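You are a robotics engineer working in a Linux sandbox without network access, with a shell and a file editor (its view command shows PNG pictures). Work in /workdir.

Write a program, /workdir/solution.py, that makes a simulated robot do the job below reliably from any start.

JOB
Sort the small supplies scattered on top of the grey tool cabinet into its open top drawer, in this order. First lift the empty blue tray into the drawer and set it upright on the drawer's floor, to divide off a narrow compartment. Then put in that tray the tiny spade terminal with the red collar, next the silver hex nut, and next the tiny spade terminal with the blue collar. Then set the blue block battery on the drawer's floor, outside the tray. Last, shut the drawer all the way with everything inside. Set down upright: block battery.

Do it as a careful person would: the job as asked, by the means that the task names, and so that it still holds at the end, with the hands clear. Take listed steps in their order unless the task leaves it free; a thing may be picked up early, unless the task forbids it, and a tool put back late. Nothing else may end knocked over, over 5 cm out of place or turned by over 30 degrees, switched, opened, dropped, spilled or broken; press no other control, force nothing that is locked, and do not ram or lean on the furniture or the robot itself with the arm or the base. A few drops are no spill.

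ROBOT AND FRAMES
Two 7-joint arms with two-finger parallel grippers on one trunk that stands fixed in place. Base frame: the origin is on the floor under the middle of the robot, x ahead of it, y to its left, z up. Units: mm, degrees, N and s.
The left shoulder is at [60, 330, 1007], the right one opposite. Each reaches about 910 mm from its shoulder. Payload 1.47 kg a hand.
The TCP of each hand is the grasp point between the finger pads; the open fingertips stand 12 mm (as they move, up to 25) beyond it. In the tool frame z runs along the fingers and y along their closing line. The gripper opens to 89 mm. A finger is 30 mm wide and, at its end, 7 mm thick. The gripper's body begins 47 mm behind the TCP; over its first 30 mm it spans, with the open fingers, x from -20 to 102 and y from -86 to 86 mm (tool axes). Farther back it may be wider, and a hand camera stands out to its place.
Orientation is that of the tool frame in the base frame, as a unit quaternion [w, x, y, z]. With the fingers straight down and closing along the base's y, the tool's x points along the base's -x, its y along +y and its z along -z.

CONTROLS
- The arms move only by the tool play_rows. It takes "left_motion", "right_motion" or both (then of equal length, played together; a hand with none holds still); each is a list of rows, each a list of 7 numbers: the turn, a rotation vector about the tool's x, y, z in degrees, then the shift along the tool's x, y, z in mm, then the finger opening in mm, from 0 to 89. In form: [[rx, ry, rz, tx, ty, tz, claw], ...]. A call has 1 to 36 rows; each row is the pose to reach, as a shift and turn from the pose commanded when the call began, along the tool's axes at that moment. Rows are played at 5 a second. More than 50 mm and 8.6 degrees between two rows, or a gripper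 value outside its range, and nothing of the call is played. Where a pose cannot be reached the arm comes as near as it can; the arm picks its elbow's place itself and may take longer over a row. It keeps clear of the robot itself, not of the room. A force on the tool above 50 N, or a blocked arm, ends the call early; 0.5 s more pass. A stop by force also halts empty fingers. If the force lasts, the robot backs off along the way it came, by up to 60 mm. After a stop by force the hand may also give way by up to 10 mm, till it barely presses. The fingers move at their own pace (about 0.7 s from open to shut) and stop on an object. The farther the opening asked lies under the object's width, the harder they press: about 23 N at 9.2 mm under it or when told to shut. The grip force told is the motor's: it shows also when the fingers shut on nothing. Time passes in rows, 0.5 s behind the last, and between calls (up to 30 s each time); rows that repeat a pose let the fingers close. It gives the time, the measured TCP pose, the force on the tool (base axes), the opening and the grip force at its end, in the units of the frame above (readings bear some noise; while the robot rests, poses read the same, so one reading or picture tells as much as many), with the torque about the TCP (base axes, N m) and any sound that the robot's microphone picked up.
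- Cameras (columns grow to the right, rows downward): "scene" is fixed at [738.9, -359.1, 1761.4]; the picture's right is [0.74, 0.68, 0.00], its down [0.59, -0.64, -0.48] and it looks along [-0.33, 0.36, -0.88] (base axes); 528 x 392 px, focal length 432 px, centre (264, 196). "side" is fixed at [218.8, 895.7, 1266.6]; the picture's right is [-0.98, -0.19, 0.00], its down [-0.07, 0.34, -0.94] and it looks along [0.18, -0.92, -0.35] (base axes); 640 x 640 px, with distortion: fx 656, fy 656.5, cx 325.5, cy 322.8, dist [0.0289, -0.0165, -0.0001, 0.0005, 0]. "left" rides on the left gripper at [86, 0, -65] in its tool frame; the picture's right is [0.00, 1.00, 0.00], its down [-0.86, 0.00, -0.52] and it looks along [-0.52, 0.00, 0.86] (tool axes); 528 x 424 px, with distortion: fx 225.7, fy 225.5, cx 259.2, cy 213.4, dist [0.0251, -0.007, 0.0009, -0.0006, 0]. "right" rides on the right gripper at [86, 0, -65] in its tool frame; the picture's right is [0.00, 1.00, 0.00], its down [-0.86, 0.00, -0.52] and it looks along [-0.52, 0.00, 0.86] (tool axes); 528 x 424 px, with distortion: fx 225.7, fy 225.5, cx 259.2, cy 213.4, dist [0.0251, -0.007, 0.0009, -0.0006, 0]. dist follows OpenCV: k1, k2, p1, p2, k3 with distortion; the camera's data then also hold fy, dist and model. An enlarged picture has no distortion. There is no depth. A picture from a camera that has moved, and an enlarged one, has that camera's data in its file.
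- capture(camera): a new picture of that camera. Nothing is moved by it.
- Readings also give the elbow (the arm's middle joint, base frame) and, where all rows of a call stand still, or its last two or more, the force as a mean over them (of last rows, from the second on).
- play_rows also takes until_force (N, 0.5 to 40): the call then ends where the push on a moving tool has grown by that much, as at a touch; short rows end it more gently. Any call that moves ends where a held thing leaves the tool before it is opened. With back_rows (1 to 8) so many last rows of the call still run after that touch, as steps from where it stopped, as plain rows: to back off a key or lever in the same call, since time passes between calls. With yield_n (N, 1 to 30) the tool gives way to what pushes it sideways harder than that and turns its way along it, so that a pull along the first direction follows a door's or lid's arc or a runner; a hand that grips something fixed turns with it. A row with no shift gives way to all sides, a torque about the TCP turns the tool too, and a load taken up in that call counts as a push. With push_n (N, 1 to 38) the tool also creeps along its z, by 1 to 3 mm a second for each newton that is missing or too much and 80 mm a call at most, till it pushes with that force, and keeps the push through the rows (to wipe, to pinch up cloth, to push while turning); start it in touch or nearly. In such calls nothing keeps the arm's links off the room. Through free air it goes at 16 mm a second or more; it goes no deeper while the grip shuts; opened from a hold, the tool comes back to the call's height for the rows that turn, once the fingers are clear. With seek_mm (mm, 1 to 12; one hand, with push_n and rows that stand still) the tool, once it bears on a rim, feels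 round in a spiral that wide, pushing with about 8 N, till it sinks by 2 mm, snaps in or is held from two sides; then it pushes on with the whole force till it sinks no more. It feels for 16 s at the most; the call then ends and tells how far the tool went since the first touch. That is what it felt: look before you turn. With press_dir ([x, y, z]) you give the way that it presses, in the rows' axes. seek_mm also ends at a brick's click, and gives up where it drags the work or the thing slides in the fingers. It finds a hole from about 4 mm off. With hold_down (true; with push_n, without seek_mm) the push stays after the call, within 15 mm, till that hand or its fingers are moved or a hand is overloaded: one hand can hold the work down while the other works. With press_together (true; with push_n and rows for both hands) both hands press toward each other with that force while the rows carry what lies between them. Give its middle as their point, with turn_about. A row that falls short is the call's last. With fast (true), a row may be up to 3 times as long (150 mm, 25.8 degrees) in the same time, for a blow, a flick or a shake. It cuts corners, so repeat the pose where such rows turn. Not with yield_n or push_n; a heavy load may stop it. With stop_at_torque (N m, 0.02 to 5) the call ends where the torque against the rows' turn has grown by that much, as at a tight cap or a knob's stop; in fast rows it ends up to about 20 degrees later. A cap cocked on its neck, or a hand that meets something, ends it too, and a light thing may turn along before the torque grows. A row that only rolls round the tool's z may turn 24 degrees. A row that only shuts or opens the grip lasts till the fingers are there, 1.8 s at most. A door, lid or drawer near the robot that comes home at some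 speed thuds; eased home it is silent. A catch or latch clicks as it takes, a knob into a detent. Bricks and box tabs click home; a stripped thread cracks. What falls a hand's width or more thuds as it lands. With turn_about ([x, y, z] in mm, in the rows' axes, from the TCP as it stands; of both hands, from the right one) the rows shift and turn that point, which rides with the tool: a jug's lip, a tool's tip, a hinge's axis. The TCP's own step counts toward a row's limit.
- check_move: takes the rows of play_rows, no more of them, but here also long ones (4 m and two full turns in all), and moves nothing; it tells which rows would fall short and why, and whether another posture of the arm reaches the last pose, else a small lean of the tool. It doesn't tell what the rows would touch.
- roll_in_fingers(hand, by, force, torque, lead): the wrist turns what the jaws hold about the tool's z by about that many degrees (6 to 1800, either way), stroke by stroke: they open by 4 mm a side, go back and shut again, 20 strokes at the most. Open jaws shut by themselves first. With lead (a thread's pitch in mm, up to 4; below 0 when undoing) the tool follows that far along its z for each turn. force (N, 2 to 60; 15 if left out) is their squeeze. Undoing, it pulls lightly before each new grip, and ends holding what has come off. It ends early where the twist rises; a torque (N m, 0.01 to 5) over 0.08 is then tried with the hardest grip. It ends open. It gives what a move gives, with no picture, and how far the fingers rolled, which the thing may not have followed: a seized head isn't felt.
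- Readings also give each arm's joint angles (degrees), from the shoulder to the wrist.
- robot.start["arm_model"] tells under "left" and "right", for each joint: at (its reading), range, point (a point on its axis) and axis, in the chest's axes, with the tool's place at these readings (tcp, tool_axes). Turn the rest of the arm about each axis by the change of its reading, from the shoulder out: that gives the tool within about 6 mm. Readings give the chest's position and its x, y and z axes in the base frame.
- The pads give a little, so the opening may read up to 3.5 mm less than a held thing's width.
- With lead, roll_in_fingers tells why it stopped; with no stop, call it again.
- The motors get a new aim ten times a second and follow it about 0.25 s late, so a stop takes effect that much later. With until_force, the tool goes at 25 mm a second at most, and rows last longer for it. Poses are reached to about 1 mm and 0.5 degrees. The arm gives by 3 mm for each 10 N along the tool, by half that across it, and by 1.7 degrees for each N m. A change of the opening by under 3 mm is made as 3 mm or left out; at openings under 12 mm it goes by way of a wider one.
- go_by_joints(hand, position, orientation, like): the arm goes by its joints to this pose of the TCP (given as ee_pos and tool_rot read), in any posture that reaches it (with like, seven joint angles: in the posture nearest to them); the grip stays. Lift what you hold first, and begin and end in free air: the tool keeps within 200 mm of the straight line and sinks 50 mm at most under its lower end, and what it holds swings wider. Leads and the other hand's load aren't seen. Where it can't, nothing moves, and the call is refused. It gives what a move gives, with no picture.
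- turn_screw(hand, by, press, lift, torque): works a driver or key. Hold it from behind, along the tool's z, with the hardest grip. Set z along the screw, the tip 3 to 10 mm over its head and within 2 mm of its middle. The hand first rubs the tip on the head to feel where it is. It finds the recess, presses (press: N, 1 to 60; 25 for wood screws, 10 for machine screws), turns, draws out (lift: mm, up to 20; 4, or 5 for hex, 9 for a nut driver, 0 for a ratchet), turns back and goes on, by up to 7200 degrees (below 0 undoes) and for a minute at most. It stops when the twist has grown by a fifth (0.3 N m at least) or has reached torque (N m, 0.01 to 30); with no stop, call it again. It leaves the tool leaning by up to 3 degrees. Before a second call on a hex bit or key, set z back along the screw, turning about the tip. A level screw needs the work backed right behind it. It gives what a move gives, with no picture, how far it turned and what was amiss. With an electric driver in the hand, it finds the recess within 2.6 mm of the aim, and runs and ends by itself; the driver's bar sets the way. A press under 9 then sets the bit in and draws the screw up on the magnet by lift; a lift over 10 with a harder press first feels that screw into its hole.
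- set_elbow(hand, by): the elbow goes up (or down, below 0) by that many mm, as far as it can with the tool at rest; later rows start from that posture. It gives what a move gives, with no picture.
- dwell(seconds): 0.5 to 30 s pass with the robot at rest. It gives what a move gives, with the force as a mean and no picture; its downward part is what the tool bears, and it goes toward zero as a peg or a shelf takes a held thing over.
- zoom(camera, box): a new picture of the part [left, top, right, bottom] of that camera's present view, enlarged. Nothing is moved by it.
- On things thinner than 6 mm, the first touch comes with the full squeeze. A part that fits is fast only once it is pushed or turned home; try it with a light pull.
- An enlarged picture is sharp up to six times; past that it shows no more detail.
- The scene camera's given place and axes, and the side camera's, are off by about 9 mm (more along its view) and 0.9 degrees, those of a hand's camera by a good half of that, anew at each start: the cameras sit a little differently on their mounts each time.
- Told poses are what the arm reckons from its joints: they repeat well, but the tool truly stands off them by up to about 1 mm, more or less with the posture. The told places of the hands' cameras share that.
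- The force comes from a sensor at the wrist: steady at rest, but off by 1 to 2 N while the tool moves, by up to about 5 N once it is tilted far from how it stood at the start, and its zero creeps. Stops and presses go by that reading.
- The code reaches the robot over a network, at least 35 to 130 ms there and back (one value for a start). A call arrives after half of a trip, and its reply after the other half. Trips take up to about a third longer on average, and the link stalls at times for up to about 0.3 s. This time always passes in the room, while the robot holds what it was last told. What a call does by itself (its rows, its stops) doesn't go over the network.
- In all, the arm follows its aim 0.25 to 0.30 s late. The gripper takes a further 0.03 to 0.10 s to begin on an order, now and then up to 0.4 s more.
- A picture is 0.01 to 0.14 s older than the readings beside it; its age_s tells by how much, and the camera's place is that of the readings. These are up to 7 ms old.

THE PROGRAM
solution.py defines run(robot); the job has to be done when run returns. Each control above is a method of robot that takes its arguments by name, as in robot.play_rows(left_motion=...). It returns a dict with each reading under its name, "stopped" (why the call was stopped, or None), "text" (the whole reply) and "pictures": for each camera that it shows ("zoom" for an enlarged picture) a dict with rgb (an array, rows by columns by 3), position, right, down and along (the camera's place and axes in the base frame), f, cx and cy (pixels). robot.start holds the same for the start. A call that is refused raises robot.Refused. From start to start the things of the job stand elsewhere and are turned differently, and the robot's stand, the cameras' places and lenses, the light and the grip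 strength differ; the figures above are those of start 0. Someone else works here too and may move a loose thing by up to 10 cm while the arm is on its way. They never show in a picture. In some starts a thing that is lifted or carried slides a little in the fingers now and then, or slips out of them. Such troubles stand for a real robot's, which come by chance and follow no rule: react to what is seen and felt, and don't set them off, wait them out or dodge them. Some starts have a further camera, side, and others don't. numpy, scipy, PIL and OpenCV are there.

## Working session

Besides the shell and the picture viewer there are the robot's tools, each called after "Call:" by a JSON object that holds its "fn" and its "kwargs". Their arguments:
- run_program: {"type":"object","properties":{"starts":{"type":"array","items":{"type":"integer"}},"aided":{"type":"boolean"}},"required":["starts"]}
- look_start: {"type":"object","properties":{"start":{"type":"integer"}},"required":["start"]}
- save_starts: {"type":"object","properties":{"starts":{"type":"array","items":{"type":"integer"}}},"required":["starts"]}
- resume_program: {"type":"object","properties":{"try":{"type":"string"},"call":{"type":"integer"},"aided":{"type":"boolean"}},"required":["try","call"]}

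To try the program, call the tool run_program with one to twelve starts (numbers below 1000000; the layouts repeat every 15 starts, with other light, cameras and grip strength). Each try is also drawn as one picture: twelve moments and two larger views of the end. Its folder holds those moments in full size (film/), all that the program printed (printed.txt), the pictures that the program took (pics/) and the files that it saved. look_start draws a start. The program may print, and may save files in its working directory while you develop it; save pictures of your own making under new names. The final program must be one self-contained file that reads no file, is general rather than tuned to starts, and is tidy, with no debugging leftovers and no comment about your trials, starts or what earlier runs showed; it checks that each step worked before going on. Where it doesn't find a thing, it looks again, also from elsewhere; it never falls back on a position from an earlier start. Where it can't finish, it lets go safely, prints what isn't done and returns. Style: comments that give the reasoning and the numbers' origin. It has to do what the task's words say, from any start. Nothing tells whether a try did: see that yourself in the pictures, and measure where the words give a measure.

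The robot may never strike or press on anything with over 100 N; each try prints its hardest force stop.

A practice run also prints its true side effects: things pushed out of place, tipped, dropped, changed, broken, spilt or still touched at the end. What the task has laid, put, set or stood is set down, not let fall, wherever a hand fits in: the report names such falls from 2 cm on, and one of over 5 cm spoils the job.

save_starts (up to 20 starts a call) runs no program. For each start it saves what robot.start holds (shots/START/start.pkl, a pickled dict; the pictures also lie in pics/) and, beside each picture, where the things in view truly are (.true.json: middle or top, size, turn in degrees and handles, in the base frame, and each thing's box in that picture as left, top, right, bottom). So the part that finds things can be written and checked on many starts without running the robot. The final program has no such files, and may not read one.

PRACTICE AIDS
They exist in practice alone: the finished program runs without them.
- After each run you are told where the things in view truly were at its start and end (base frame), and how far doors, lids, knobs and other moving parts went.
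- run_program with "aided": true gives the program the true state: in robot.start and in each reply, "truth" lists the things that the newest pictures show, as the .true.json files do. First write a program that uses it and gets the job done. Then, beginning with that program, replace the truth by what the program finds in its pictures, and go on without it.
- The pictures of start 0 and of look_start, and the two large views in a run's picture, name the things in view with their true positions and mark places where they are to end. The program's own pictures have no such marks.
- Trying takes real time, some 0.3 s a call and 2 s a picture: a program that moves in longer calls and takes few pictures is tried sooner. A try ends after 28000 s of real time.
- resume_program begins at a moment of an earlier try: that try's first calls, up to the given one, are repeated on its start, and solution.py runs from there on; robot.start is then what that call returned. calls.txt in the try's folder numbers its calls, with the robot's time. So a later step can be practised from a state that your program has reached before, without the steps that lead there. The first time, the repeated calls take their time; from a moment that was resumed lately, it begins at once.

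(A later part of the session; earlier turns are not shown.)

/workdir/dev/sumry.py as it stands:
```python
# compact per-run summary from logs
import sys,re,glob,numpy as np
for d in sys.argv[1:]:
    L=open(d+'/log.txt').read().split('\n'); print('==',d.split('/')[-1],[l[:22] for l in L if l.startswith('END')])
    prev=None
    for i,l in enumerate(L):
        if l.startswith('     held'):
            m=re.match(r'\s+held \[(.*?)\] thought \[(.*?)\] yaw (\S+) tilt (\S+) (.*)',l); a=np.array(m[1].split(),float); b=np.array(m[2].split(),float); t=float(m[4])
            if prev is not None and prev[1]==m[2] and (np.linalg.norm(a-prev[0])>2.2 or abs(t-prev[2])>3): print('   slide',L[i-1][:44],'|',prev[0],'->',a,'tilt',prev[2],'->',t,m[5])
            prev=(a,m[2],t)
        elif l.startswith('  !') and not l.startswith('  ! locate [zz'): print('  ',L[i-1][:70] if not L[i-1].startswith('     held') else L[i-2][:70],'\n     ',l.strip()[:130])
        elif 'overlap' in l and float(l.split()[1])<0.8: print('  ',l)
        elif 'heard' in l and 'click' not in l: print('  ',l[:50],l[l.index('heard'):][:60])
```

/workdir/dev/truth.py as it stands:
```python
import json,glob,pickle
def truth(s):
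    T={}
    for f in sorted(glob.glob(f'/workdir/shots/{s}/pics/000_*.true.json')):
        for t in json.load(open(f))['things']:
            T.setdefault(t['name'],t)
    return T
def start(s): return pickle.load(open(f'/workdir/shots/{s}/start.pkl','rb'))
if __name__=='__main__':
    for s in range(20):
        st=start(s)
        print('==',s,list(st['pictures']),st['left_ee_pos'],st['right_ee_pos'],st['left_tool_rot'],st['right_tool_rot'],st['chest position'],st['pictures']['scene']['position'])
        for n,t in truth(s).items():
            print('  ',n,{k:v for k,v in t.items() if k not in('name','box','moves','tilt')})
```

```bash
cd /workdir && sed -n 1,290p src/p6_job.py
```

```text
# ---------------------------------------------------------------------------
# Ways to take hold
# ---------------------------------------------------------------------------
@dataclass
class Grasp:
    pose: Pose
    opening: float      # on the way down
    cost: float


def sine(degrees):
    return abs(np.sin(np.radians(degrees)))


def small_grasps(kind, thing):
    """The fingertips go right down to the ground.  A tilt, to reach far or past a wall, lifts them
    off it at the part: that gap has to stay well under a blade's 2.5 mm."""
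    if kind == "nut":       # the pads turn it onto its flats
        turns = [(yaw, 0) for yaw in range(0, 360, 15)]
    else:
        turns = [(thing.yaw + side + skew, skew) for side in (0, 180)
                 for skew in (0, -10, 10, -20, 20, -32, 32, -45, 45, -60, 60)]
    for (yaw, skew), pitch, roll, slide in product(turns, (0, 3, -3, 6, -6, 10, -10, 16, -16, 24, -24),
                                                   (0, 3, -3, 6, -6), (0, -6, 6, -11, 11)):
        gap = (15 + np.sign(pitch) * slide) * sine(pitch) + 15 * sine(roll)
        if gap > (3.0 if kind == "nut" else 2.0):
            continue
        # The part's width as the fingers meet it, and 7 mm of play on each side.
        opening = round(25 if kind == "nut" else 21 + 22 * sine(skew))
        aim = thing.middle
        if (pitch or slide) and kind != "nut":
            aim = aim + 6 * heading(thing.yaw)      # the blade's edges hold where the round collar would slip
        pose = Pose.putting([slide, 0, tip_length(opening)], aim, yaw, pitch, roll)
        yield Grasp(pose.tips_at(thing.z + 0.3, opening), opening,
                    0.12 * abs(skew) + 4 * gap + 0.2 * abs(pitch) + 0.25 * abs(slide))


def tray_grasps(thing):
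    """The tray is wider than the hand opens, so a wall is pinched: best a long one, near its middle."""
    for side, slide, flip, pitch, roll in product((0, 90, 180, 270), (0, -12, 12, -25, 25), (0, 180),
                                                  (0, 6, -6, 12, -12, 20, -20), (0, 8, -8, 16, -16)):
        along, outward = heading(thing.yaw + side), heading(thing.yaw + side + 90)
        wall = thing.middle + outward * (TRAY[0 if side % 180 else 1] - TRAY_WALL) / 2 + slide * along
        pose = Pose.putting([0, 0, tip_length(22)], wall, thing.yaw + side + flip, pitch, roll)
        # Pinching rolls the tray with the hand: that may lift its far side, but not press it down.
        if roll == 0 or pose.axes[:, 2] @ outward < 0:
            yield Grasp(pose.tips_at(thing.z + TRAY_FLOOR + 3, 22), 22,
                        (25 if side % 180 else 0) + 0.15 * abs(slide) + 0.5 * abs(pitch) + 0.6 * abs(roll))


def standing_grasps(thing):
    """The battery by its upper 28 mm, best across the thin way: the pads then hold it squarely."""
    for side, pitch in product((0, 90, 180, 270), (0, 6, -6, 12, -12, 18, -18, 24, -24, 30, 36)):
        opening = round(thing.size[0 if side % 180 else 1] + 24)
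        pose = Pose.putting([0, 0, tip_length(opening) - 10], thing.middle, thing.yaw + side, pitch)
        yield Grasp(pose.tips_at(thing.z + 17, opening), opening, (5 if side % 180 else 0) + 0.3 * abs(pitch))


def lying_grasps(thing):
    """A hand that leans well toward the snaps can stand the battery up by leaning over the other
    way.  Where it can't lean so, it takes the battery to a place where it can."""
    for side, lean, play in product((0, 180), (55, 48, 35, 0, 10, -10, 20, -20, -30), (22, 12)):
        opening = round(thing.size[1] + play)
        aim = thing.middle + 0.2 * max(lean, 0) * heading(thing.yaw)
        pose = Pose.putting([0, 0, tip_length(opening)], aim, thing.yaw + side, lean if side else -lean)
        yield Grasp(pose.tips_at(thing.z + 1.5, opening), opening,
                    (0.1 * (55 - lean) if lean >= 35 else 40 + 0.3 * abs(lean)) + 0.4 * (22 - play))


def grasps_for(kind, thing):
    if kind in SMALL_PARTS:
        return small_grasps(kind, thing)
    if kind == "tray":
        return tray_grasps(thing)
    return lying_grasps(thing) if thing.toppled else standing_grasps(thing)


@dataclass
class Hold:
    """A thing in the hand: how it lay and was taken, and its middle and axes in the tool frame."""
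    kind: str
    thing: Thing
    grasp: Grasp
    middle: np.ndarray
    axes: np.ndarray

    def setting(self, target):
        """The hand's pose that makes the thing lie as the target does."""
        axes = target.axes @ self.axes.T
        return Pose.of(target.middle - axes @ self.middle, axes)


# ---------------------------------------------------------------------------
# The job
# ---------------------------------------------------------------------------
SMALL_PARTS = ("red terminal", "nut", "blue terminal")
ORDER = ("tray", *SMALL_PARTS, "battery")
CARRY_HEIGHT = TOP + 48 + 22 + 25   # of the TCP: the battery's height, air, and the fingers
# A sighting from close by has to score this much.
SURE = {"tray": -0.8, "battery": -0.6, "red terminal": 0.4, "blue terminal": 0.5, "nut": 0.25}


class Job:
    def __init__(self, robot):
        self.arms = {name: Arm(robot, name) for name in SIDE}
        self.busy = None        # the arm that is out of its parking place
        self.cabinet = self.grid = self.clutter = None
        self.top_views = []
        self.last_place = {}    # kind -> where to look first
        self.placed = {}        # kind -> Thing, as it was seen lying in the drawer
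        self.failed = []        # poses at which a grasp or a setting down went wrong
        self.clearing = None    # where the tray stood: a patch of the top that is known to be free
        self.hold = None

    # -- getting about -------------------------------------------------------
    def park(self):
        """High up before its own shoulder, out of the other arm's way."""
        arm = self.busy
        self.rise(arm)
        outward = 6.0 if arm.name == "right" else 10.0
        arm.move(Pose(arm.shoulder + 370 * heading(outward) + 290 * UP, outward), opening=89)
        arm.straighten()
        self.busy = None

    def use(self, arm):
        if self.busy not in (None, arm):
            self.park()
        self.busy = arm
        self.rise(arm)
        return arm

    def rise(self, arm):
        """Straight up till the hand is over everything."""
        pose = arm.pose
        if pose.position[2] < CARRY_HEIGHT - 2:
            arm.move(arm.drawn_in(pose.at_height(CARRY_HEIGHT)), speed=120)

    def lower(self, arm, goal):
        """Go where there should be room, ready to stop at a touch."""
        for _ in range(2):      # a moving wrist's force reading is noisy: a stop counts when it repeats
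            if not arm.feel(goal, 4.0):
                return
        raise Mishap("the hand met something on its way down")

    def view_from(self, arm, eye, yaw, pitch=CAMERA_LEAN):
        arm.move(Pose.putting(CAMERA, np.array(eye, float), yaw, pitch), opening=89)
        return arm.look()

    def view_over(self, arm, place):
        """Look down on a place of the top or the drawer, with the wrist turned little."""
        self.use(arm)
        u, v = self.cabinet.local(place.xy)
        if place.z < TOP:   # from over the middle of the opening; from its front, to see under the top
            u = np.clip(-100 - 2 * max(u + 20, 0), self.cabinet.panel + 25, 0)
        eye = self.cabinet.world(u, v, TOP + 210)
        poses = [arm.unwound(Pose.putting(CAMERA, eye, arm.azimuth(eye) + twist, pitch))
                 for pitch in (CAMERA_LEAN, 22, 14) for twist in (0, 30, -30, 60, -60, 90, -90, 120, -120)]
        poses = [pose for pose in poses if arm.can_take(pose)]
        poses.append(arm.drawn_in(Pose.putting(CAMERA, eye, arm.azimuth(eye), CAMERA_LEAN + 10)))
        pose = next(filter(arm.can_go, poses), None)
        if pose is None:
            raise Mishap(f"the {arm.name} hand can't look there")
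        arm.move(pose, opening=89)
        return arm.look()

    # -- the lie of the land ---------------------------------------------------
    def survey_top(self, shift=0.0):
        """Three overlapping views by each hand of the space before it, with the wrist turned
        differently for each.  From 280 mm up a view spans 650 x 400 mm."""
        views = {}
        for name in sorted(SIDE, key=lambda name: self.arms[name] is not self.busy):
            arm, side = self.use(self.arms[name]), SIDE[name]
            y = 50 + side * (190 - abs(shift))
            views[name] = [self.view_from(arm, (540 + shift, y, TOP + 280), -90 * side),
                           self.view_from(arm, (700 + shift, y - 20 * side, TOP + 280), 0),
                           self.view_from(arm, (600 + shift, y, TOP + 230), 55 * side, 12)]
        self.top_views = views["left"] + views["right"]
        return views

    def drawer_places(self):
        """From over these three, the camera sees all of the drawer's open part."""
        return [Thing(self.cabinet.world(-90.0, v), FLOOR, 0.0, NUT) for v in (170.0, 0.0, -170.0)]

    def get_bearings(self):
        self.use(self.arms["left"])
        self.use(self.arms["right"])
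        for shift in (0.0, -30.0, 25.0):
            agreeing = [calibrate(views) for views in self.survey_top(shift).values()]
            self.cabinet = find_cabinet(self.top_views)
            if min(agreeing) < 40 or self.cabinet is None:
                continue
            # The left arm has room to fold for these views.
            left = self.use(self.arms["left"])
            views = [self.view_from(left, [*place.xy, TOP + 200], self.cabinet.yaw - 90)
                     for place in self.drawer_places()]
            refine_front(views, self.cabinet)
            self.cabinet.panel = find_panel(views, self.cabinet)
            if self.cabinet.panel is not None:
                break
        else:
            raise GiveUp("the cabinet and its open drawer weren't found")
        x, y = self.cabinet.origin
        self.grid = Grid(x - 340, x + 540, y - 440, y + 440, 2.0)
        self.clutter = Relief(self.grid, np.where(drawer_clutter(views, self.cabinet, self.grid), TOP, 0.0))
        # The wall is 500 mm from the cabinet's middle; the elbow's housing takes 60 of them.
        self.arms["right"].least_elbow_y = y - 500 + 60 + 15
        self.park()

    def relief(self, without):
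        """The furniture, the tools in the drawer, and what has been put there."""
        cabinet, xy = self.cabinet, self.grid.xy
        u, v = cabinet.local(xy)
        heights = np.zeros(self.grid.shape)
        wide = np.abs(v) < CABINET_WIDTH / 2
        heights[wide & (u > cabinet.panel - PANEL_THICK - HANDLE_OUT) & (u <= 0)] = PANEL_TOP
        heights[wide & (u > 0) & (u < CABINET_DEPTH)] = RIM_TOP
        heights[cabinet.on_mat(xy)] = TOP
        inside = cabinet.in_drawer(xy)
        # Tools count as tall as the fingers are slim; the rest of the hand passes over them.
        heights[inside] = np.where(self.clutter.maps[1][inside] < 0, FLOOR + 46, FLOOR)
        for kind, thing in self.placed.items():
            if kind != without:
                heights[thing.covers(xy, 0.5)] = thing.z + thing.size[2]
                if kind == "tray":
                    heights[thing.covers(xy, -TRAY_WALL - 0.5)] = FLOOR + TRAY_FLOOR
        return Relief(self.grid, heights)

    # -- finding ---------------------------------------------------------------
    def ground(self, view, z, margin=0.0):
        """A test of which points are bare mat, or bare drawer floor in that view's sight."""
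        if z == TOP:
            return lambda xy: self.cabinet.on_mat(xy, margin)
        return lambda xy: (self.cabinet.floor_in_sight(view, xy, margin)
                           & (self.clutter.room(np.zeros((1, 3)), shifts=xy) > -3))

    def sightings(self, kind):
        """Places where the survey's views show that thing, the best agreed first."""
        x, y = self.cabinet.origin
        grid = Grid(x - 30, x + 490, y - 370, y + 370, 1.0)
        seen = [thing for view in self.top_views for thing in find(kind, view, grid, TOP, self.cabinet.on_mat)]
        near = 5.0 if kind in SMALL_PARTS else 15.0

        def support(thing):
            return sum(np.exp(3 * other.score) for other in (thing, *seen)
                       if np.linalg.norm(other.xy - thing.xy) < near)

        places = []
        for thing in sorted(seen, key=support, reverse=True):
            if all(np.linalg.norm(thing.xy - other.xy) > 20 for other in places):
                places.append(thing)
        return places

    def sight(self, kind, arm, view, guess, within):
        """The thing as the present view, enlarged, shows it near the guess; or None."""
        radius = within + {"tray": 90, "battery": 45}.get(kind, 18)
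        close = arm.look_closely(view, np.array([*guess.xy, guess.z]), radius)
        grid = Grid.around(guess.xy, radius + 10, 0.25 if radius < 40 else 0.5)
        found = []
        for z in {guess.z} if within < 50 else (TOP, FLOOR + TRAY_FLOOR * (kind in SMALL_PARTS)):
            bare = self.ground(view, z)
            found += find(kind, close, grid, z, lambda xy: np.linalg.norm(xy - guess.xy) < within and bare(xy))
        thing = max(found, key=lambda thing: thing.score, default=None)
        if thing is None or thing.score < SURE[kind]:
            return None
        if thing.z < TOP:
            in_tray = kind != "tray" and "tray" in self.placed and self.placed["tray"].covers(thing.xy, -TRAY_WALL)
            thing.z = FLOOR + TRAY_FLOOR * bool(in_tray)
        return thing

    def guesses(self, kind):
        """Where to look, the likeliest first.  When the old pictures are used up, new ones are taken."""
        if kind in self.last_place:
            yield self.last_place[kind]
        else:
            yield from self.sightings(kind)[:2]
        for shift in (-30.0, 25.0):
            if kind in self.last_place:     # it has been in the hand, so it may lie in the drawer
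                yield from self.drawer_places()
            self.survey_top(shift)
            yield from self.sightings(kind)[:3]

    def arm_for(self, place):
        """On the top, the nearer arm.  Over the drawer, the left one, which has room for its elbow."""
        if place.z < TOP:
            return self.arms["left"]
        return min(self.arms.values(), key=lambda arm: arm.distance(place.xy))

    def locate(self, kind):
```

```bash
cd /workdir && sed -n 290,560p src/p6_job.py
```

```text
    def locate(self, kind):
        """The thing as seen from straight above, and that view."""
        for guess in self.guesses(kind):
            arm = self.arm_for(guess)
            view = self.view_over(arm, guess)
            thing = self.sight(kind, arm, view, guess, 15)
            # It may have bounced or been moved by up to 10 cm; then this very view shows it.
            nearby = None if thing else self.sight(kind, arm, view, guess, 120)
            if nearby:
                arm = self.arm_for(nearby)
                view = self.view_over(arm, nearby)
                thing = self.sight(kind, arm, view, nearby, 15)
            if thing:
                self.last_place[kind] = thing
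                return thing, view
        raise GiveUp(f"the {kind} wasn't found")

    def is_stowed(self, kind, thing):
        if kind in SMALL_PARTS:
            return thing.z == FLOOR + TRAY_FLOOR
        # Resting on the floor alone: not on a tool or on the tray's wall.
        return thing.z == FLOOR and not thing.toppled and self.relief(kind).room(thing.sole()) > -2

    # -- picking up --------------------------------------------------------------
    def stigma(self, pose):
        """What it costs to try again a pose that has failed."""
        return 12 * sum(np.linalg.norm(pose.position - other.position) < 7 and abs(wrap(pose.yaw - other.yaw)) < 8
                        for other in self.failed)

    def approach(self, arm, grasp, thing):
        """The way down: from carrying height to a last look, to just over the thing, to the grasp."""
        clear = grasp.pose.moved((min(thing.size[2], 28) + 2) * UP)
        return [arm.drawn_in(clear.at_height(CARRY_HEIGHT)), arm.drawn_in(clear.moved(25 * UP)), clear, grasp.pose]

    def plan_grasp(self, kind, arm, thing, view):
        """The best grasp that this arm can make, or None."""
        grid = Grid.around(thing.xy, 130, 1.0)
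        marks, _ = sharp_things(view, grid, thing.z, self.ground(view, thing.z, 4.0)(grid.xy), 0.07)
        # Seen from above, a thing's top spreads beyond its foot.
        marks &= ~thing.covers(grid.xy, {"tray": 12, "battery": 8}.get(kind, 4))
        neighbours, relief = Relief(grid, np.where(marks, thing.z + 45, 0.0)), self.relief(kind)
        best = None
        for grasp in sorted(grasps_for(kind, thing), key=lambda grasp: grasp.cost):
            if best and grasp.cost > best.cost:
                break
            pose = grasp.pose = arm.unwound(grasp.pose)
            room = relief.hand_room(pose, grasp.opening) if arm.can_take(pose) else 0
            if room < 0.5:
                continue
            # The furniture is certain; a mark in the picture may be only a shadow.
            grasp.cost += (2.0 * max(6 - room, 0) + 1.2 * np.clip(7 - neighbours.hand_room(pose, grasp.opening), 0, 12)
                           + 0.01 * abs(pose.yaw - arm.azimuth(pose.position)) + self.stigma(pose))
            if best is None or grasp.cost < best.cost:
                way = self.approach(arm, grasp, thing)
                if arm.can_take(way[2]) and arm.can_go(*way):
                    best = grasp
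        return best

    def pick_up(self, kind, thing, view):
        for arm in sorted(self.arms.values(), key=lambda arm: arm is not self.busy):
            grasp = self.plan_grasp(kind, arm, thing, view)
            if grasp:
                break
        else:
            raise GiveUp(f"the hand can't get at the {kind}")
        above, hover, clear, pose = self.approach(self.use(arm), grasp, thing)
        self.failed.append(pose)
        arm.move(above, opening=grasp.opening)
        self.lower(arm, hover)
        again = self.sight(kind, arm, arm.look(), thing, 8)
        if again is None:
            raise Mishap("it is no longer where it was seen")
        if kind in SMALL_PARTS:
            pose = pose.moved([*(again.xy - thing.xy), 0])
            self.lower(arm, pose.moved(5 * UP))
            if not arm.feel(pose.moved(-4 * UP), 2.5, speed=8) or arm.pose.position[2] > pose.position[2] + 2.2:
                raise Mishap("the fingertips didn't meet the ground where it should be")
            # The tips draw back a little as they shut; the arm's give keeps them on the ground.
            arm.move(arm.pose.moved(-(0.8 + 7 * sine(pose.roll)) * UP))
        else:
            self.lower(arm, clear)
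            self.lower(arm, pose)
            if overlap(arm.look(), thing) < 0.6:
                raise Mishap("it is no longer between the fingers")
        arm.grip(0)
        middle = (thing.middle - pose.position) @ pose.axes
        if kind == "tray":      # the pinch has laid its wall flat between the fingers
            level = replace(pose, roll=0.0)
            middle = (thing.middle - pose.position) @ level.axes
            middle[1] = np.sign(middle[1]) * min((TRAY[:2] - TRAY_WALL) / 2, key=lambda half: abs(half - abs(middle[1])))
            pose = level
        self.hold = Hold(kind, thing, grasp, middle, pose.axes.T @ thing.axes)
        arm.move(clear, hover, speed=60)
        self.check_hold(arm)
        self.failed.pop()
        if kind == "tray" and thing.z == TOP:
            self.clearing = thing

    def is_holding(self, arm):
        if self.hold is None:
            return False
        # The tray's wall is 3 mm thick, a terminal's blade 7 wide.
        return arm.width > (12 if self.hold.kind == "battery" else 1.0)

    def check_hold(self, arm):
        if not self.is_holding(arm):
            raise Mishap("it isn't in the fingers")

    # -- setting down --------------------------------------------------------------
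    def best_setting(self, arm, options, spots, aim=None):
        """Options are (the hand's pose, the thing, a cost) for a spot at the origin.  Of all options at
        all spots, the one with the most room round hand and thing, near the aim, that the arm can go to."""
        relief, opening, ranked = self.relief(self.hold.kind), self.release_opening(arm), []
        for pose, target, cost in options:
            rooms = relief.room(target.sole(), shifts=spots)
            free = spots[rooms > 1]
            # More than 22 mm is of no further use.
            rooms = np.minimum(np.minimum(rooms[rooms > 1], 22), relief.hand_room(pose, opening, free))
            if self.hold.kind == "tray":
                # Later the hand has to come down inside it, with a finger's room before the far wall.
                later = Pose(np.array([0, 0, FLOOR + 30]), self.cabinet.yaw + 90)
                inner = np.outer(TRAY[1] / 2 - 25 - rooms, heading(self.cabinet.yaw)[:2])
                rooms = np.minimum(rooms, relief.hand_room(later.moved(20 * UP), 19, free + inner))
            merits = rooms - cost - (0 if aim is None else 0.3 * np.linalg.norm(free - aim, axis=1))
            for k in np.argsort(-merits)[:400]:
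                if rooms[k] > 1:
                    there = arm.unwound(pose.moved([*free[k], 0]))
                    ranked.append((merits[k] - self.stigma(there), there, replace(target, xy=free[k])))
        ranked.sort(key=lambda item: -item[0])
        within_reach = (item[1:] for item in ranked if arm.can_take(item[1].moved(15 * UP)))
        for pose, target in islice(within_reach, 120):
            if arm.can_go(arm.drawn_in(pose.at_height(CARRY_HEIGHT)), pose):
                return pose, target
        return None

    def release_opening(self, arm):
        return round(arm.width + (18 if self.hold.kind == "battery" else 10))

    def plan_setting(self, arm):
        """The hand's pose for putting down what it holds, and how the thing then lies."""
        hold, cabinet, origin = self.hold, self.cabinet, np.zeros(2)
        if hold.kind in SMALL_PARTS:
            tray, opening = self.placed["tray"], self.release_opening(arm)
            spots = tray.xy + Grid(-48, 48, -28, 28, 2.0).xy.reshape(-1, 2) @ turn("z", tray.yaw)[:2, :2].T
            options = []
            for side, pitch in product((0, 90, 180, 270), (0, 12, -12, 24, -24)):
                pose = Pose.putting(hold.middle, np.zeros(3), cabinet.yaw + side, pitch)
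                options.append((pose.tips_at(FLOOR + TRAY_FLOOR + 0.5, opening),
                                Thing(origin, FLOOR + TRAY_FLOOR, pose.yaw, TERMINAL), 0.3 * abs(pitch)))
            # In a row, a finger's width apart, so that the last one still finds room.
            slot = tray.xy + 32 * (SMALL_PARTS.index(hold.kind) - 1) * heading(tray.yaw)[:2]
            return self.best_setting(arm, options, spots, slot)
        plan = None
        if not hold.thing.toppled:
            spots = cabinet.world(*np.meshgrid(np.arange(cabinet.panel + 30, -30, 2.0), np.arange(-260.0, 261, 4)))
            spots = spots.reshape(-1, 2)
            if hold.kind == "battery":
                spots = spots[~self.placed["tray"].covers(spots, 25)]
            targets = [Thing(origin, FLOOR, cabinet.yaw + side, hold.thing.size) for side in (0, 90, 180, 270)]
            plan = self.best_setting(arm, [(hold.setting(target), target, 0.0) for target in targets], spots)
        if plan is None and hold.kind == "battery":
            # By way of the top: stood up if this hold allows it, else laid with its snaps toward the arm.
            spots = self.clearing.xy + Grid(-20, 20, -20, 20, 20.0).xy.reshape(-1, 2)
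            targets = [Thing(origin, TOP, yaw, BATTERY) for yaw in range(0, 360, 20)]
            plan = self.best_setting(arm, [(hold.setting(target), target, 0.0) for target in targets], spots)
            if plan is None:
                nearer = self.arm_for(self.clearing)
                targets = [Thing(origin, TOP, nearer.azimuth(self.clearing.xy) + 180 + off, hold.thing.size)
                           for off in (0, 30, -30, 60, -60)]
                plan = self.best_setting(arm, [(hold.setting(target), target, k) for k, target in enumerate(targets)], spots)
        return plan

    def let_go(self, arm, pose):
        """Lower what is held till it bears, open, and draw the fingers clear."""
        self.lower(arm, pose.moved(12 * UP))
        if not arm.feel(pose.moved(-10 * UP), 4.0, speed=10):
            raise Mishap("nothing was felt under it")
        if self.hold.kind in SMALL_PARTS:       # fingertips that bear on the tray would drag it as they open
            arm.move(arm.pose.moved(1.5 * UP))
        opening, self.hold = self.release_opening(arm), None
        arm.grip(opening)
        arm.move(arm.drawn_in(arm.pose.moved(35 * UP)), speed=50)

    def set_down(self, arm):
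        kind = self.hold.kind
        self.rise(arm)
        plan = self.plan_setting(arm)
        if plan is None:
            self.failed.append(self.hold.grasp.pose)
            raise Mishap("this hold fits nowhere")
        pose, target = plan
        arm.move(arm.drawn_in(pose.at_height(CARRY_HEIGHT)), speed=150)
        self.check_hold(arm)
        self.failed.append(pose)
        self.let_go(arm, pose)
        self.failed.pop()
        self.last_place[kind] = target

    def recover(self):
        """After a mishap: put back what is still held, or note where it left the hand."""
        arm, hold = self.busy, self.hold
        if self.is_holding(arm):
            self.rise(arm)
            pose = hold.grasp.pose
            arm.move(arm.drawn_in(pose.at_height(CARRY_HEIGHT)), speed=150)
            self.let_go(arm, pose)
        elif hold:
            xy = arm.pose.world(hold.middle)[:2]
            self.last_place[hold.kind] = replace(hold.thing, xy=xy, z=TOP if self.cabinet.local(xy)[0] > 0 else FLOOR)
        self.hold = None
        if self.busy:
            self.park()

    def stow(self, kind):
        """Move the thing till a look shows it where it belongs."""
        self.placed.pop(kind, None)
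        for _ in range(8):
            try:
                thing, view = self.locate(kind)
                if self.is_stowed(kind, thing):
                    self.placed[kind] = thing
                    if kind in SMALL_PARTS:     # the fingers may have nudged the tray
                        self.placed["tray"] = self.sight("tray", self.busy, view, self.placed["tray"], 15) or self.placed["tray"]
                    self.park()
                    return
                self.pick_up(kind, thing, view)
                self.set_down(self.busy)
            except Mishap as mishap:
                print(f"{kind}: {mishap}")
                self.recover()
        raise GiveUp(f"the {kind} couldn't be put away")

    # -- shutting ------------------------------------------------------------------
    def shut_drawer(self):
        arm, cabinet = self.use(self.arms["left"]), self.cabinet

        def before_pull(panel, gap):
            # The fingers' edge (15 mm from their middle) bears on the pull's lip.
            point = cabinet.world(panel - PANEL_THICK - HANDLE_OUT - 15 - gap, 0.0, PANEL_TOP - 18)
            return Pose.putting([0, 0, tip_length(0)], point, cabinet.yaw)

        start = before_pull(cabinet.panel, 10)
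        arm.move(start.at_height(CARRY_HEIGHT), opening=6)
        self.lower(arm, start)
        touched = arm.feel(before_pull(PANEL_THICK, 25), 25.0)
        touched = arm.feel(before_pull(PANEL_THICK, -10), 18.0, speed=10)
        arm.move(arm.pose.moved(-15 * heading(cabinet.yaw)), speed=50)
        self.rise(arm)
        self.view_from(arm, cabinet.world(-85.0, 0.0, TOP + 200), cabinet.yaw - 90)
        self.park()


def run(robot):
    job = Job(robot)
    try:
        job.get_bearings()
        for kind in ORDER:
            job.stow(kind)
        job.shut_drawer()
    except (GiveUp, Mishap) as reason:
        print("Not done:", reason)
```

```bash
cd /workdir && python3 dev/sumry.py runs/010_start*; cat dev/lib.py; cat dev/pv.py
```

```text
== 010_start16 ['END min elbow y -359.9']
   slide 40 t79.5 l 7  [326.5, 53.9, 1054.7] F [0.5,  | [ -1.2 -44.1  21.3] -> [ -0.8 -43.5  24.6] tilt 1.0 -> 0.0 [283.0, 53.0, 1030.0]
   slide 65 t133.1 r 13  [292.5, 19.0, 1053.8] F [-0. | [ 0.7 -0.7 22.5] -> [-1.5 -1.1 21.8] tilt 3.0 -> 3.0 [291.0, 20.0, 1032.0]
   121 t242.8 r 12  [293.1, 82.1, 1055.2] F [0.0, 0.0 heard: thud
   slide 121 t242.8 r 12  [293.1, 82.1, 1055.2] F [0. | [ 2.4 -1.2 22.4] -> [ 91.5  69.4 254.6] tilt 3.0 -> 175.0 [386.0, 13.0, 801.0]
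   121 t242.8 r 12  [293.1, 82.1, 1055.2] F [0.0, 0.0, -0.4] w 0.0 22.6 q 
      ! set_down [right] Mishap('stopped in row 12 (right hand): the held thing left the tool; the commanded pose is now the measured on
     > sight [blue terminal left view45 Thing(386.0,9.8 z799 yaw-165 s0.9 
      ! pick_up [blue terminal] Mishap('it is no longer where it was seen')
     > sight [blue terminal left view49 Thing(385.6,9.8 z799 yaw-165 s0.9 
      ! pick_up [blue terminal] Mishap('it is no longer where it was seen')
     > sight [blue terminal left view53 Thing(385.5,9.7 z799 yaw-165 s0.9 
      ! pick_up [blue terminal] Mishap('it is no longer where it was seen')
     > sight [blue terminal left view57 Thing(385.8,9.8 z799 yaw-165 s0.9 
      ! pick_up [blue terminal] Mishap('it is no longer where it was seen')
     > sight [blue terminal left view61 Thing(385.6,10.0 z799 yaw-165 s0. 
      ! pick_up [blue terminal] Mishap('it is no longer where it was seen')
     > sight [blue terminal left view65 Thing(386.0,9.7 z799 yaw-165 s0.9 
      ! pick_up [blue terminal] Mishap('it is no longer where it was seen')
     > sight [blue terminal left view69 Thing(385.8,9.9 z799 yaw-165 s0.9 
      ! pick_up [blue terminal] Mishap('it is no longer where it was seen')
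== 010_start17 ['END min elbow y -356.9']
     overlap 0.66
== 010_start18 ['END min elbow y -343.0']
== 010_start21 ['END min elbow y -340.0']
   slide 117 t223.8 l 12  [270.9, 78.6, 1054.1] F [-0 | [-0.4  0.3 22.4] -> [-0.2 -0.3 22.6] tilt 3.0 -> 15.0 [266.0, 79.0, 1032.0]
     overlap 0.73
== 010_start22 ['END min elbow y -397.0']
   slide 38 t74.6 r 3  [642.4, -137.4, 1054.7] F [0.0 | [ 0.3 42.8 20.1] -> [-0.3 43.3 22.9] tilt 0.0 -> 0.0 [675.0, -166.0, 1032.0]
   slide 93 t192.2 l 13  [292.2, 10.0, 1053.2] F [-0. | [-0.1 -0.3 21.7] -> [-0.3  0.1 19.2] tilt 4.0 -> 5.0 [292.0, 10.0, 1034.0]
   slide 120 t247.8 r 22  [265.6, -16.2, 1055.7] F [- | [ 7.3 -0.3 22.4] -> [ 7.1 -0.1 21.7] tilt 7.0 -> 17.0 [268.0, -16.0, 1033.0]
     overlap 0.77
== 010_start23 ['END min elbow y -350.0']
   slide 39 t80.8 r 21  [345.3, 47.8, 1054.0] F [-0.4 | [  0.2 -42.8  20.1] -> [ -1.7 -43.5  22.9] tilt 0.0 -> 1.0 [302.0, 52.0, 1031.0]
   slide 41 t89.6 r 36 uf4.0 [328.8, 51.2, 876.7] F [ | [ -1.5 -42.9  23.2] -> [ -1.2 -43.8  30.6] tilt 0.0 -> 1.0 [285.0, 50.0, 846.0]
   slide 65 t134.4 l 20  [327.7, 47.7, 1053.1] F [-0. | [14.6 -0.1 24.1] -> [12.4 -1.1 24.1] tilt 2.0 -> 1.0 [332.0, 36.0, 1029.0]
   113 t224.5 l 6 uf2.5 [560.4, 10.8, 987.9] F [0.0, 0.1, 0.4] w 20.7 0.2 
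      ! pick_up [blue terminal] Mishap("the fingertips didn't meet the ground where it should be")
   124 t244.8 l 6 uf2.5 [560.7, 7.4, 988.0] F [0.5, 0.0, 0.5] w 20.3 0.2  
      ! pick_up [blue terminal] Mishap("the fingertips didn't meet the ground where it should be")
   slide 140 t273.4 l 14  [293.9, 81.2, 1055.1] F [0. | [-1.6 -1.8 26.1] -> [ 2.1  0.1 24.1] tilt 5.0 -> 5.0 [296.0, 81.0, 1031.0]
== 010_start24 ['END min elbow y -336.0']
   slide 117 t234.6 r 15  [291.1, 93.1, 1054.1] F [0. | [ 1.  -1.1 23.7] -> [-1.1 -0.  23.1] tilt 3.0 -> 3.0 [290.0, 93.0, 1031.0]
== 010_start25 ['END min elbow y -342.1']
== 010_start26 ['END min elbow y -329.7']
== 010_start27 ['END min elbow y -382.1']
== 010_start28 ['END min elbow y -350.9']
     > sight [tray right view11 Thing(607.3,-186.9 z960 yaw-85 s0.83 h22) 
      ! pick_up [tray] Mishap('it is no longer where it was seen')
== 010_start29 ['END min elbow y -412.0']
   slide 65 t133.7 r 16  [291.7, -26.8, 1054.5] F [-0 | [-0.7  1.1 22.3] -> [ 1.3  0.2 22.5] tilt 3.0 -> 3.0 [293.0, -27.0, 1032.0]
     overlap 0.73
import sys,glob,pickle,time
sys.path.insert(0,'/workdir/dev')
from truth import truth
exec(''.join(open(f).read() for f in sorted(glob.glob('/workdir/src/p*.py'))))
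def load(run,names,mount):
    out=[]
    for n in names:
        d=pickle.load(open(f'{run}/{n}.pkl','rb')); h='right' if n[0]=='R' else 'left'
        out.append(View(d['pic'],mount,d['st'][h+'_grip_width']))
    return out
def run_views(run):
    d=pickle.load(open(run+'/pics.pkl','rb')); out=[]
    for p,c,o in d['pics']:
        p=dict(p); p['rgb']=cv2.imdecode(p['rgb'],1); out.append(View(p,Camera(**c),o))
    cab=None
    if d['cab']: cab=Cabinet(d['cab']['origin'],d['cab']['yaw']); cab.panel=d['cab']['panel']
    return out,cab,d['clutter']
# usage: pv.py run_dir cols size idx...  -> dev/v.png montage of logged views
import sys,pickle,cv2,numpy as np
d=pickle.load(open(sys.argv[1]+'/pics.pkl','rb')); cols=int(sys.argv[2]); size=int(sys.argv[3])
ims=[]
for i in sys.argv[4:]:
    p=d['pics'][int(i)][0]; im=cv2.imdecode(p['rgb'],1)[...,::-1].copy()
    im=cv2.resize(im,(size,int(size*424/528))); cv2.putText(im,i,(4,16),0,0.55,(0,255,255),1); ims.append(im)
while len(ims)%cols: ims.append(np.zeros_like(ims[0]))
cv2.imwrite('/workdir/dev/v.png',np.vstack([np.hstack(ims[k:k+cols]) for k in range(0,len(ims),cols)]))
```

```bash
cd /workdir && grep -n "" runs/010_start16/log.txt | sed -n '/121 t242.8/,$p' | cut -c1-220 | head -60; python3 dev/pv.py runs/010_start16 3 500 43 44 45 46 47 48
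```

```text
191:121 t242.8 r 12  [293.1, 82.1, 1055.2] F [0.0, 0.0, -0.4] w 0.0 22.6 q3 7 q4 104 q7 61 ey -290 stopped in row 12 (right hand): the held thing left the tool; the commanded pose is now the measured one heard: thud
192:     held [ 91.5  69.4 254.6] thought [-0.3 -0.7 23.1] yaw 15.0 tilt 175 [386.0, 13.0, 801.0]
193:  ! set_down [right] Mishap('stopped in row 12 (right hand): the held thing left the tool; the commanded pose is now the measured one')
194:122 t246.2 r 14  [428.4, -291.4, 1297.4] F [-0.4, 0.0, 0.1] w 88.8 0.1 q3 -21 q4 62 q7 1 ey -330 
195:123 t247.5 r 0  [428.4, -291.5, 1297.8] F [-0.2, 0.4, -0.4] w 88.8 0.1 q3 -21 q4 61 q7 1 ey -329 
196:  > recover [] -> None 0.0s
197:124 t251.0 l 14  [281.5, 110.5, 1070.0] F [0.4, 0.3, -0.7] w 88.8 0.1 q3 12 q4 155 q7 -14 ey 432 
198:  view 34 (424, 528) f226 [ 310.   81. 1170.]
199:  view 35 (425, 528) f1091 [ 310.   81. 1170.]
200:  > sight [blue terminal left view34 Thing(293.0,82.8 z799 yaw71 s0.98 h5) 15] -> None 0.1s
201:  view 36 (425, 528) f399 [ 311.   81. 1170.]
202:  > sight [blue terminal left view34 Thing(293.0,82.8 z799 yaw71 s0.98 h5) 120] -> None 0.2s
203:128 t253.8 l 9  [270.5, 226.3, 1069.6] F [-0.3, 0.2, -0.6] w 88.8 0.0 q3 22 q4 157 q7 24 ey 340 
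204:  view 37 (424, 528) f226 [ 310.  232. 1170.]
205:  view 38 (425, 528) f1090 [ 310.  232. 1170.]
206:  > sight [blue terminal left view37 Thing(320.2,231.7 z799 yaw0 s0.00 h5) 15] -> None 0.1s
207:  view 39 (425, 528) f499 [ 310.  232. 1170.]
208:  > sight [blue terminal left view37 Thing(320.2,231.7 z799 yaw0 s0.00 h5) 120] -> None 0.2s
209:132 t256.9 l 10  [282.5, 90.4, 1069.8] F [0.6, 0.1, -0.9] w 88.8 0.1 q3 12 q4 154 q7 -14 ey 431 
210:  view 40 (424, 528) f226 [ 311.   60. 1170.]
211:  view 41 (425, 528) f1090 [ 311.   60. 1170.]
212:  > sight [blue terminal left view40 Thing(320.2,61.7 z799 yaw0 s0.00 h5) 15] -> None 0.0s
213:  view 42 (425, 528) f399 [ 311.   60. 1170.]
214:  > sight [blue terminal left view40 Thing(320.2,61.7 z799 yaw0 s0.00 h5) 120] -> Thing(385.9,10.1 z799 yaw-165 s0.87 h5) 0.2s
215:136 t258.7 l 4  [285.2, 41.8, 1069.7] F [0.3, 0.2, -0.8] w 88.8 0.0 q3 15 q4 150 q7 -15 ey 419 
216:  view 43 (424, 528) f226 [ 311.    9. 1170.]
217:  view 44 (425, 528) f1091 [ 311.   10. 1170.]
218:  > sight [blue terminal left view43 Thing(385.9,10.1 z799 yaw-165 s0.87 h5) 15] -> Thing(386.0,9.8 z799 yaw-165 s0.91 h5) 0.1s
219:  > locate [blue terminal] -> [Thing(386.0,9.8 z799 yaw-165 s0.91 h5) view43] 0.9s
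220:  > is_stowed [blue terminal Thing(386.0,9.8 z799 yaw-165 s0.91 h5)] -> False 0.0s
221:  > plan_grasp [blue terminal left Thing(386.0,9.8 z799 yaw-165 s0.91 h5) view43] -> Grasp(Pose(379.9,8.2,828.5 y-165 p-24 r0) o21 c39.5) 0.5s
222:139 t264.8 l 24  [380.5, 8.3, 1054.5] F [-0.4, 0.2, -0.6] w 20.8 0.1 q3 5 q4 120 q7 -102 ey 335 
223:140 t272.7 l 36 uf4.0 [380.2, 8.3, 875.9] F [-0.1, 0.1, -0.7] w 20.8 0.1 q3 6 q4 137 q7 -84 ey 288 
224:141 t273.9 l 3 uf4.0 [380.7, 8.4, 859.8] F [-0.3, 0.0, -0.6] w 20.8 0.0 q3 6 q4 137 q7 -83 ey 281 
225:  view 45 (424, 528) f226 [279. -19. 884.]
226:  view 46 (425, 528) f888 [279. -19. 884.]
227:  > sight [blue terminal left view45 Thing(386.0,9.8 z799 yaw-165 s0.91 h5) 8] -> None 0.0s
228:  ! pick_up [blue terminal] Mishap('it is no longer where it was seen')
229:144 t276.9 l 11  [379.7, 8.0, 1055.5] F [-0.2, 0.1, -0.6] w 20.8 0.0 q3 7 q4 120 q7 -102 ey 336 
230:145 t282.1 l 23  [422.2, 334.7, 1259.7] F [0.1, 0.2, -0.1] w 88.3 0.1 q3 -12 q4 74 q7 -16 ey 337 
231:146 t283.7 l 5  [424.3, 394.5, 1297.7] F [0.1, -0.2, 0.2] w 88.3 0.1 q3 -17 q4 61 q7 1 ey 340 
232:147 t284.9 l 0  [424.2, 394.4, 1297.4] F [0.2, 0.2, -0.3] w 88.3 0.1 q3 -17 q4 61 q7 1 ey 340 
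233:  > recover [] -> None 0.0s
234:148 t288.4 l 14  [285.8, 41.8, 1069.8] F [0.4, 0.4, -0.8] w 88.3 0.0 q3 10 q4 150 q7 -10 ey 438 
235:  view 47 (424, 528) f226 [ 311.    9. 1170.]
236:  view 48 (425, 528) f1091 [ 311.    8. 1170.]
237:  > sight [blue terminal left view47 Thing(386.0,9.8 z799 yaw-165 s0.91 h5) 15] -> Thing(385.6,9.8 z799 yaw-165 s0.90 h5) 0.1s
238:  > locate [blue terminal] -> [Thing(385.6,9.8 z799 yaw-165 s0.90 h5) view47] 0.1s
239:  > is_stowed [blue terminal Thing(385.6,9.8 z799 yaw-165 s0.90 h5)] -> False 0.0s
240:  > plan_grasp [blue terminal left Thing(385.6,9.8 z799 yaw-165 s0.90 h5) view47] -> Grasp(Pose(379.6,8.1,828.5 y-165 p-24 r0) o21 c51.7) 0.5s
241:151 t294.6 l 24  [380.5, 7.7, 1054.5] F [-0.2, 0.0, -0.7] w 21.1 0.1 q3 -4 q4 120 q7 -100 ey 342 
242:152 t302.5 l 36 uf4.0 [379.1, 8.5, 875.6] F [-0.2, 0.1, -0.6] w 21.1 0.1 q3 -4 q4 137 q7 -84 ey 288 
243:153 t303.7 l 3 uf4.0 [379.5, 8.0, 860.4] F [-0.2, 0.0, -0.4] w 21.1 0.2 q3 -4 q4 137 q7 -82 ey 280 
244:  view 49 (424, 528) f226 [278. -21. 885.]
245:  view 50 (425, 528) f888 [278. -21. 885.]
246:  > sight [blue terminal left view49 Thing(385.6,9.8 z799 yaw-165 s0.90 h5) 8] -> None 0.0s
247:  ! pick_up [blue terminal] Mishap('it is no longer where it was seen')
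248:156 t306.7 l 11  [381.2, 8.0, 1055.9] F [-0.2, -0.1, -0.8] w 21.1 0.1 q3 -5 q4 120 q7 -100 ey 342 
249:157 t311.9 l 23  [422.8, 334.9, 1258.5] F [0.5, 0.0, -0.1] w 88.3 0.2 q3 -23 q4 73 q7 -14 ey 343 
250:158 t313.5 l 5  [423.8, 394.7, 1298.0] F [0.1, 0.0, -0.2] w 88.3 0.0 q3 -28 q4 62 q7 1 ey 343 
```

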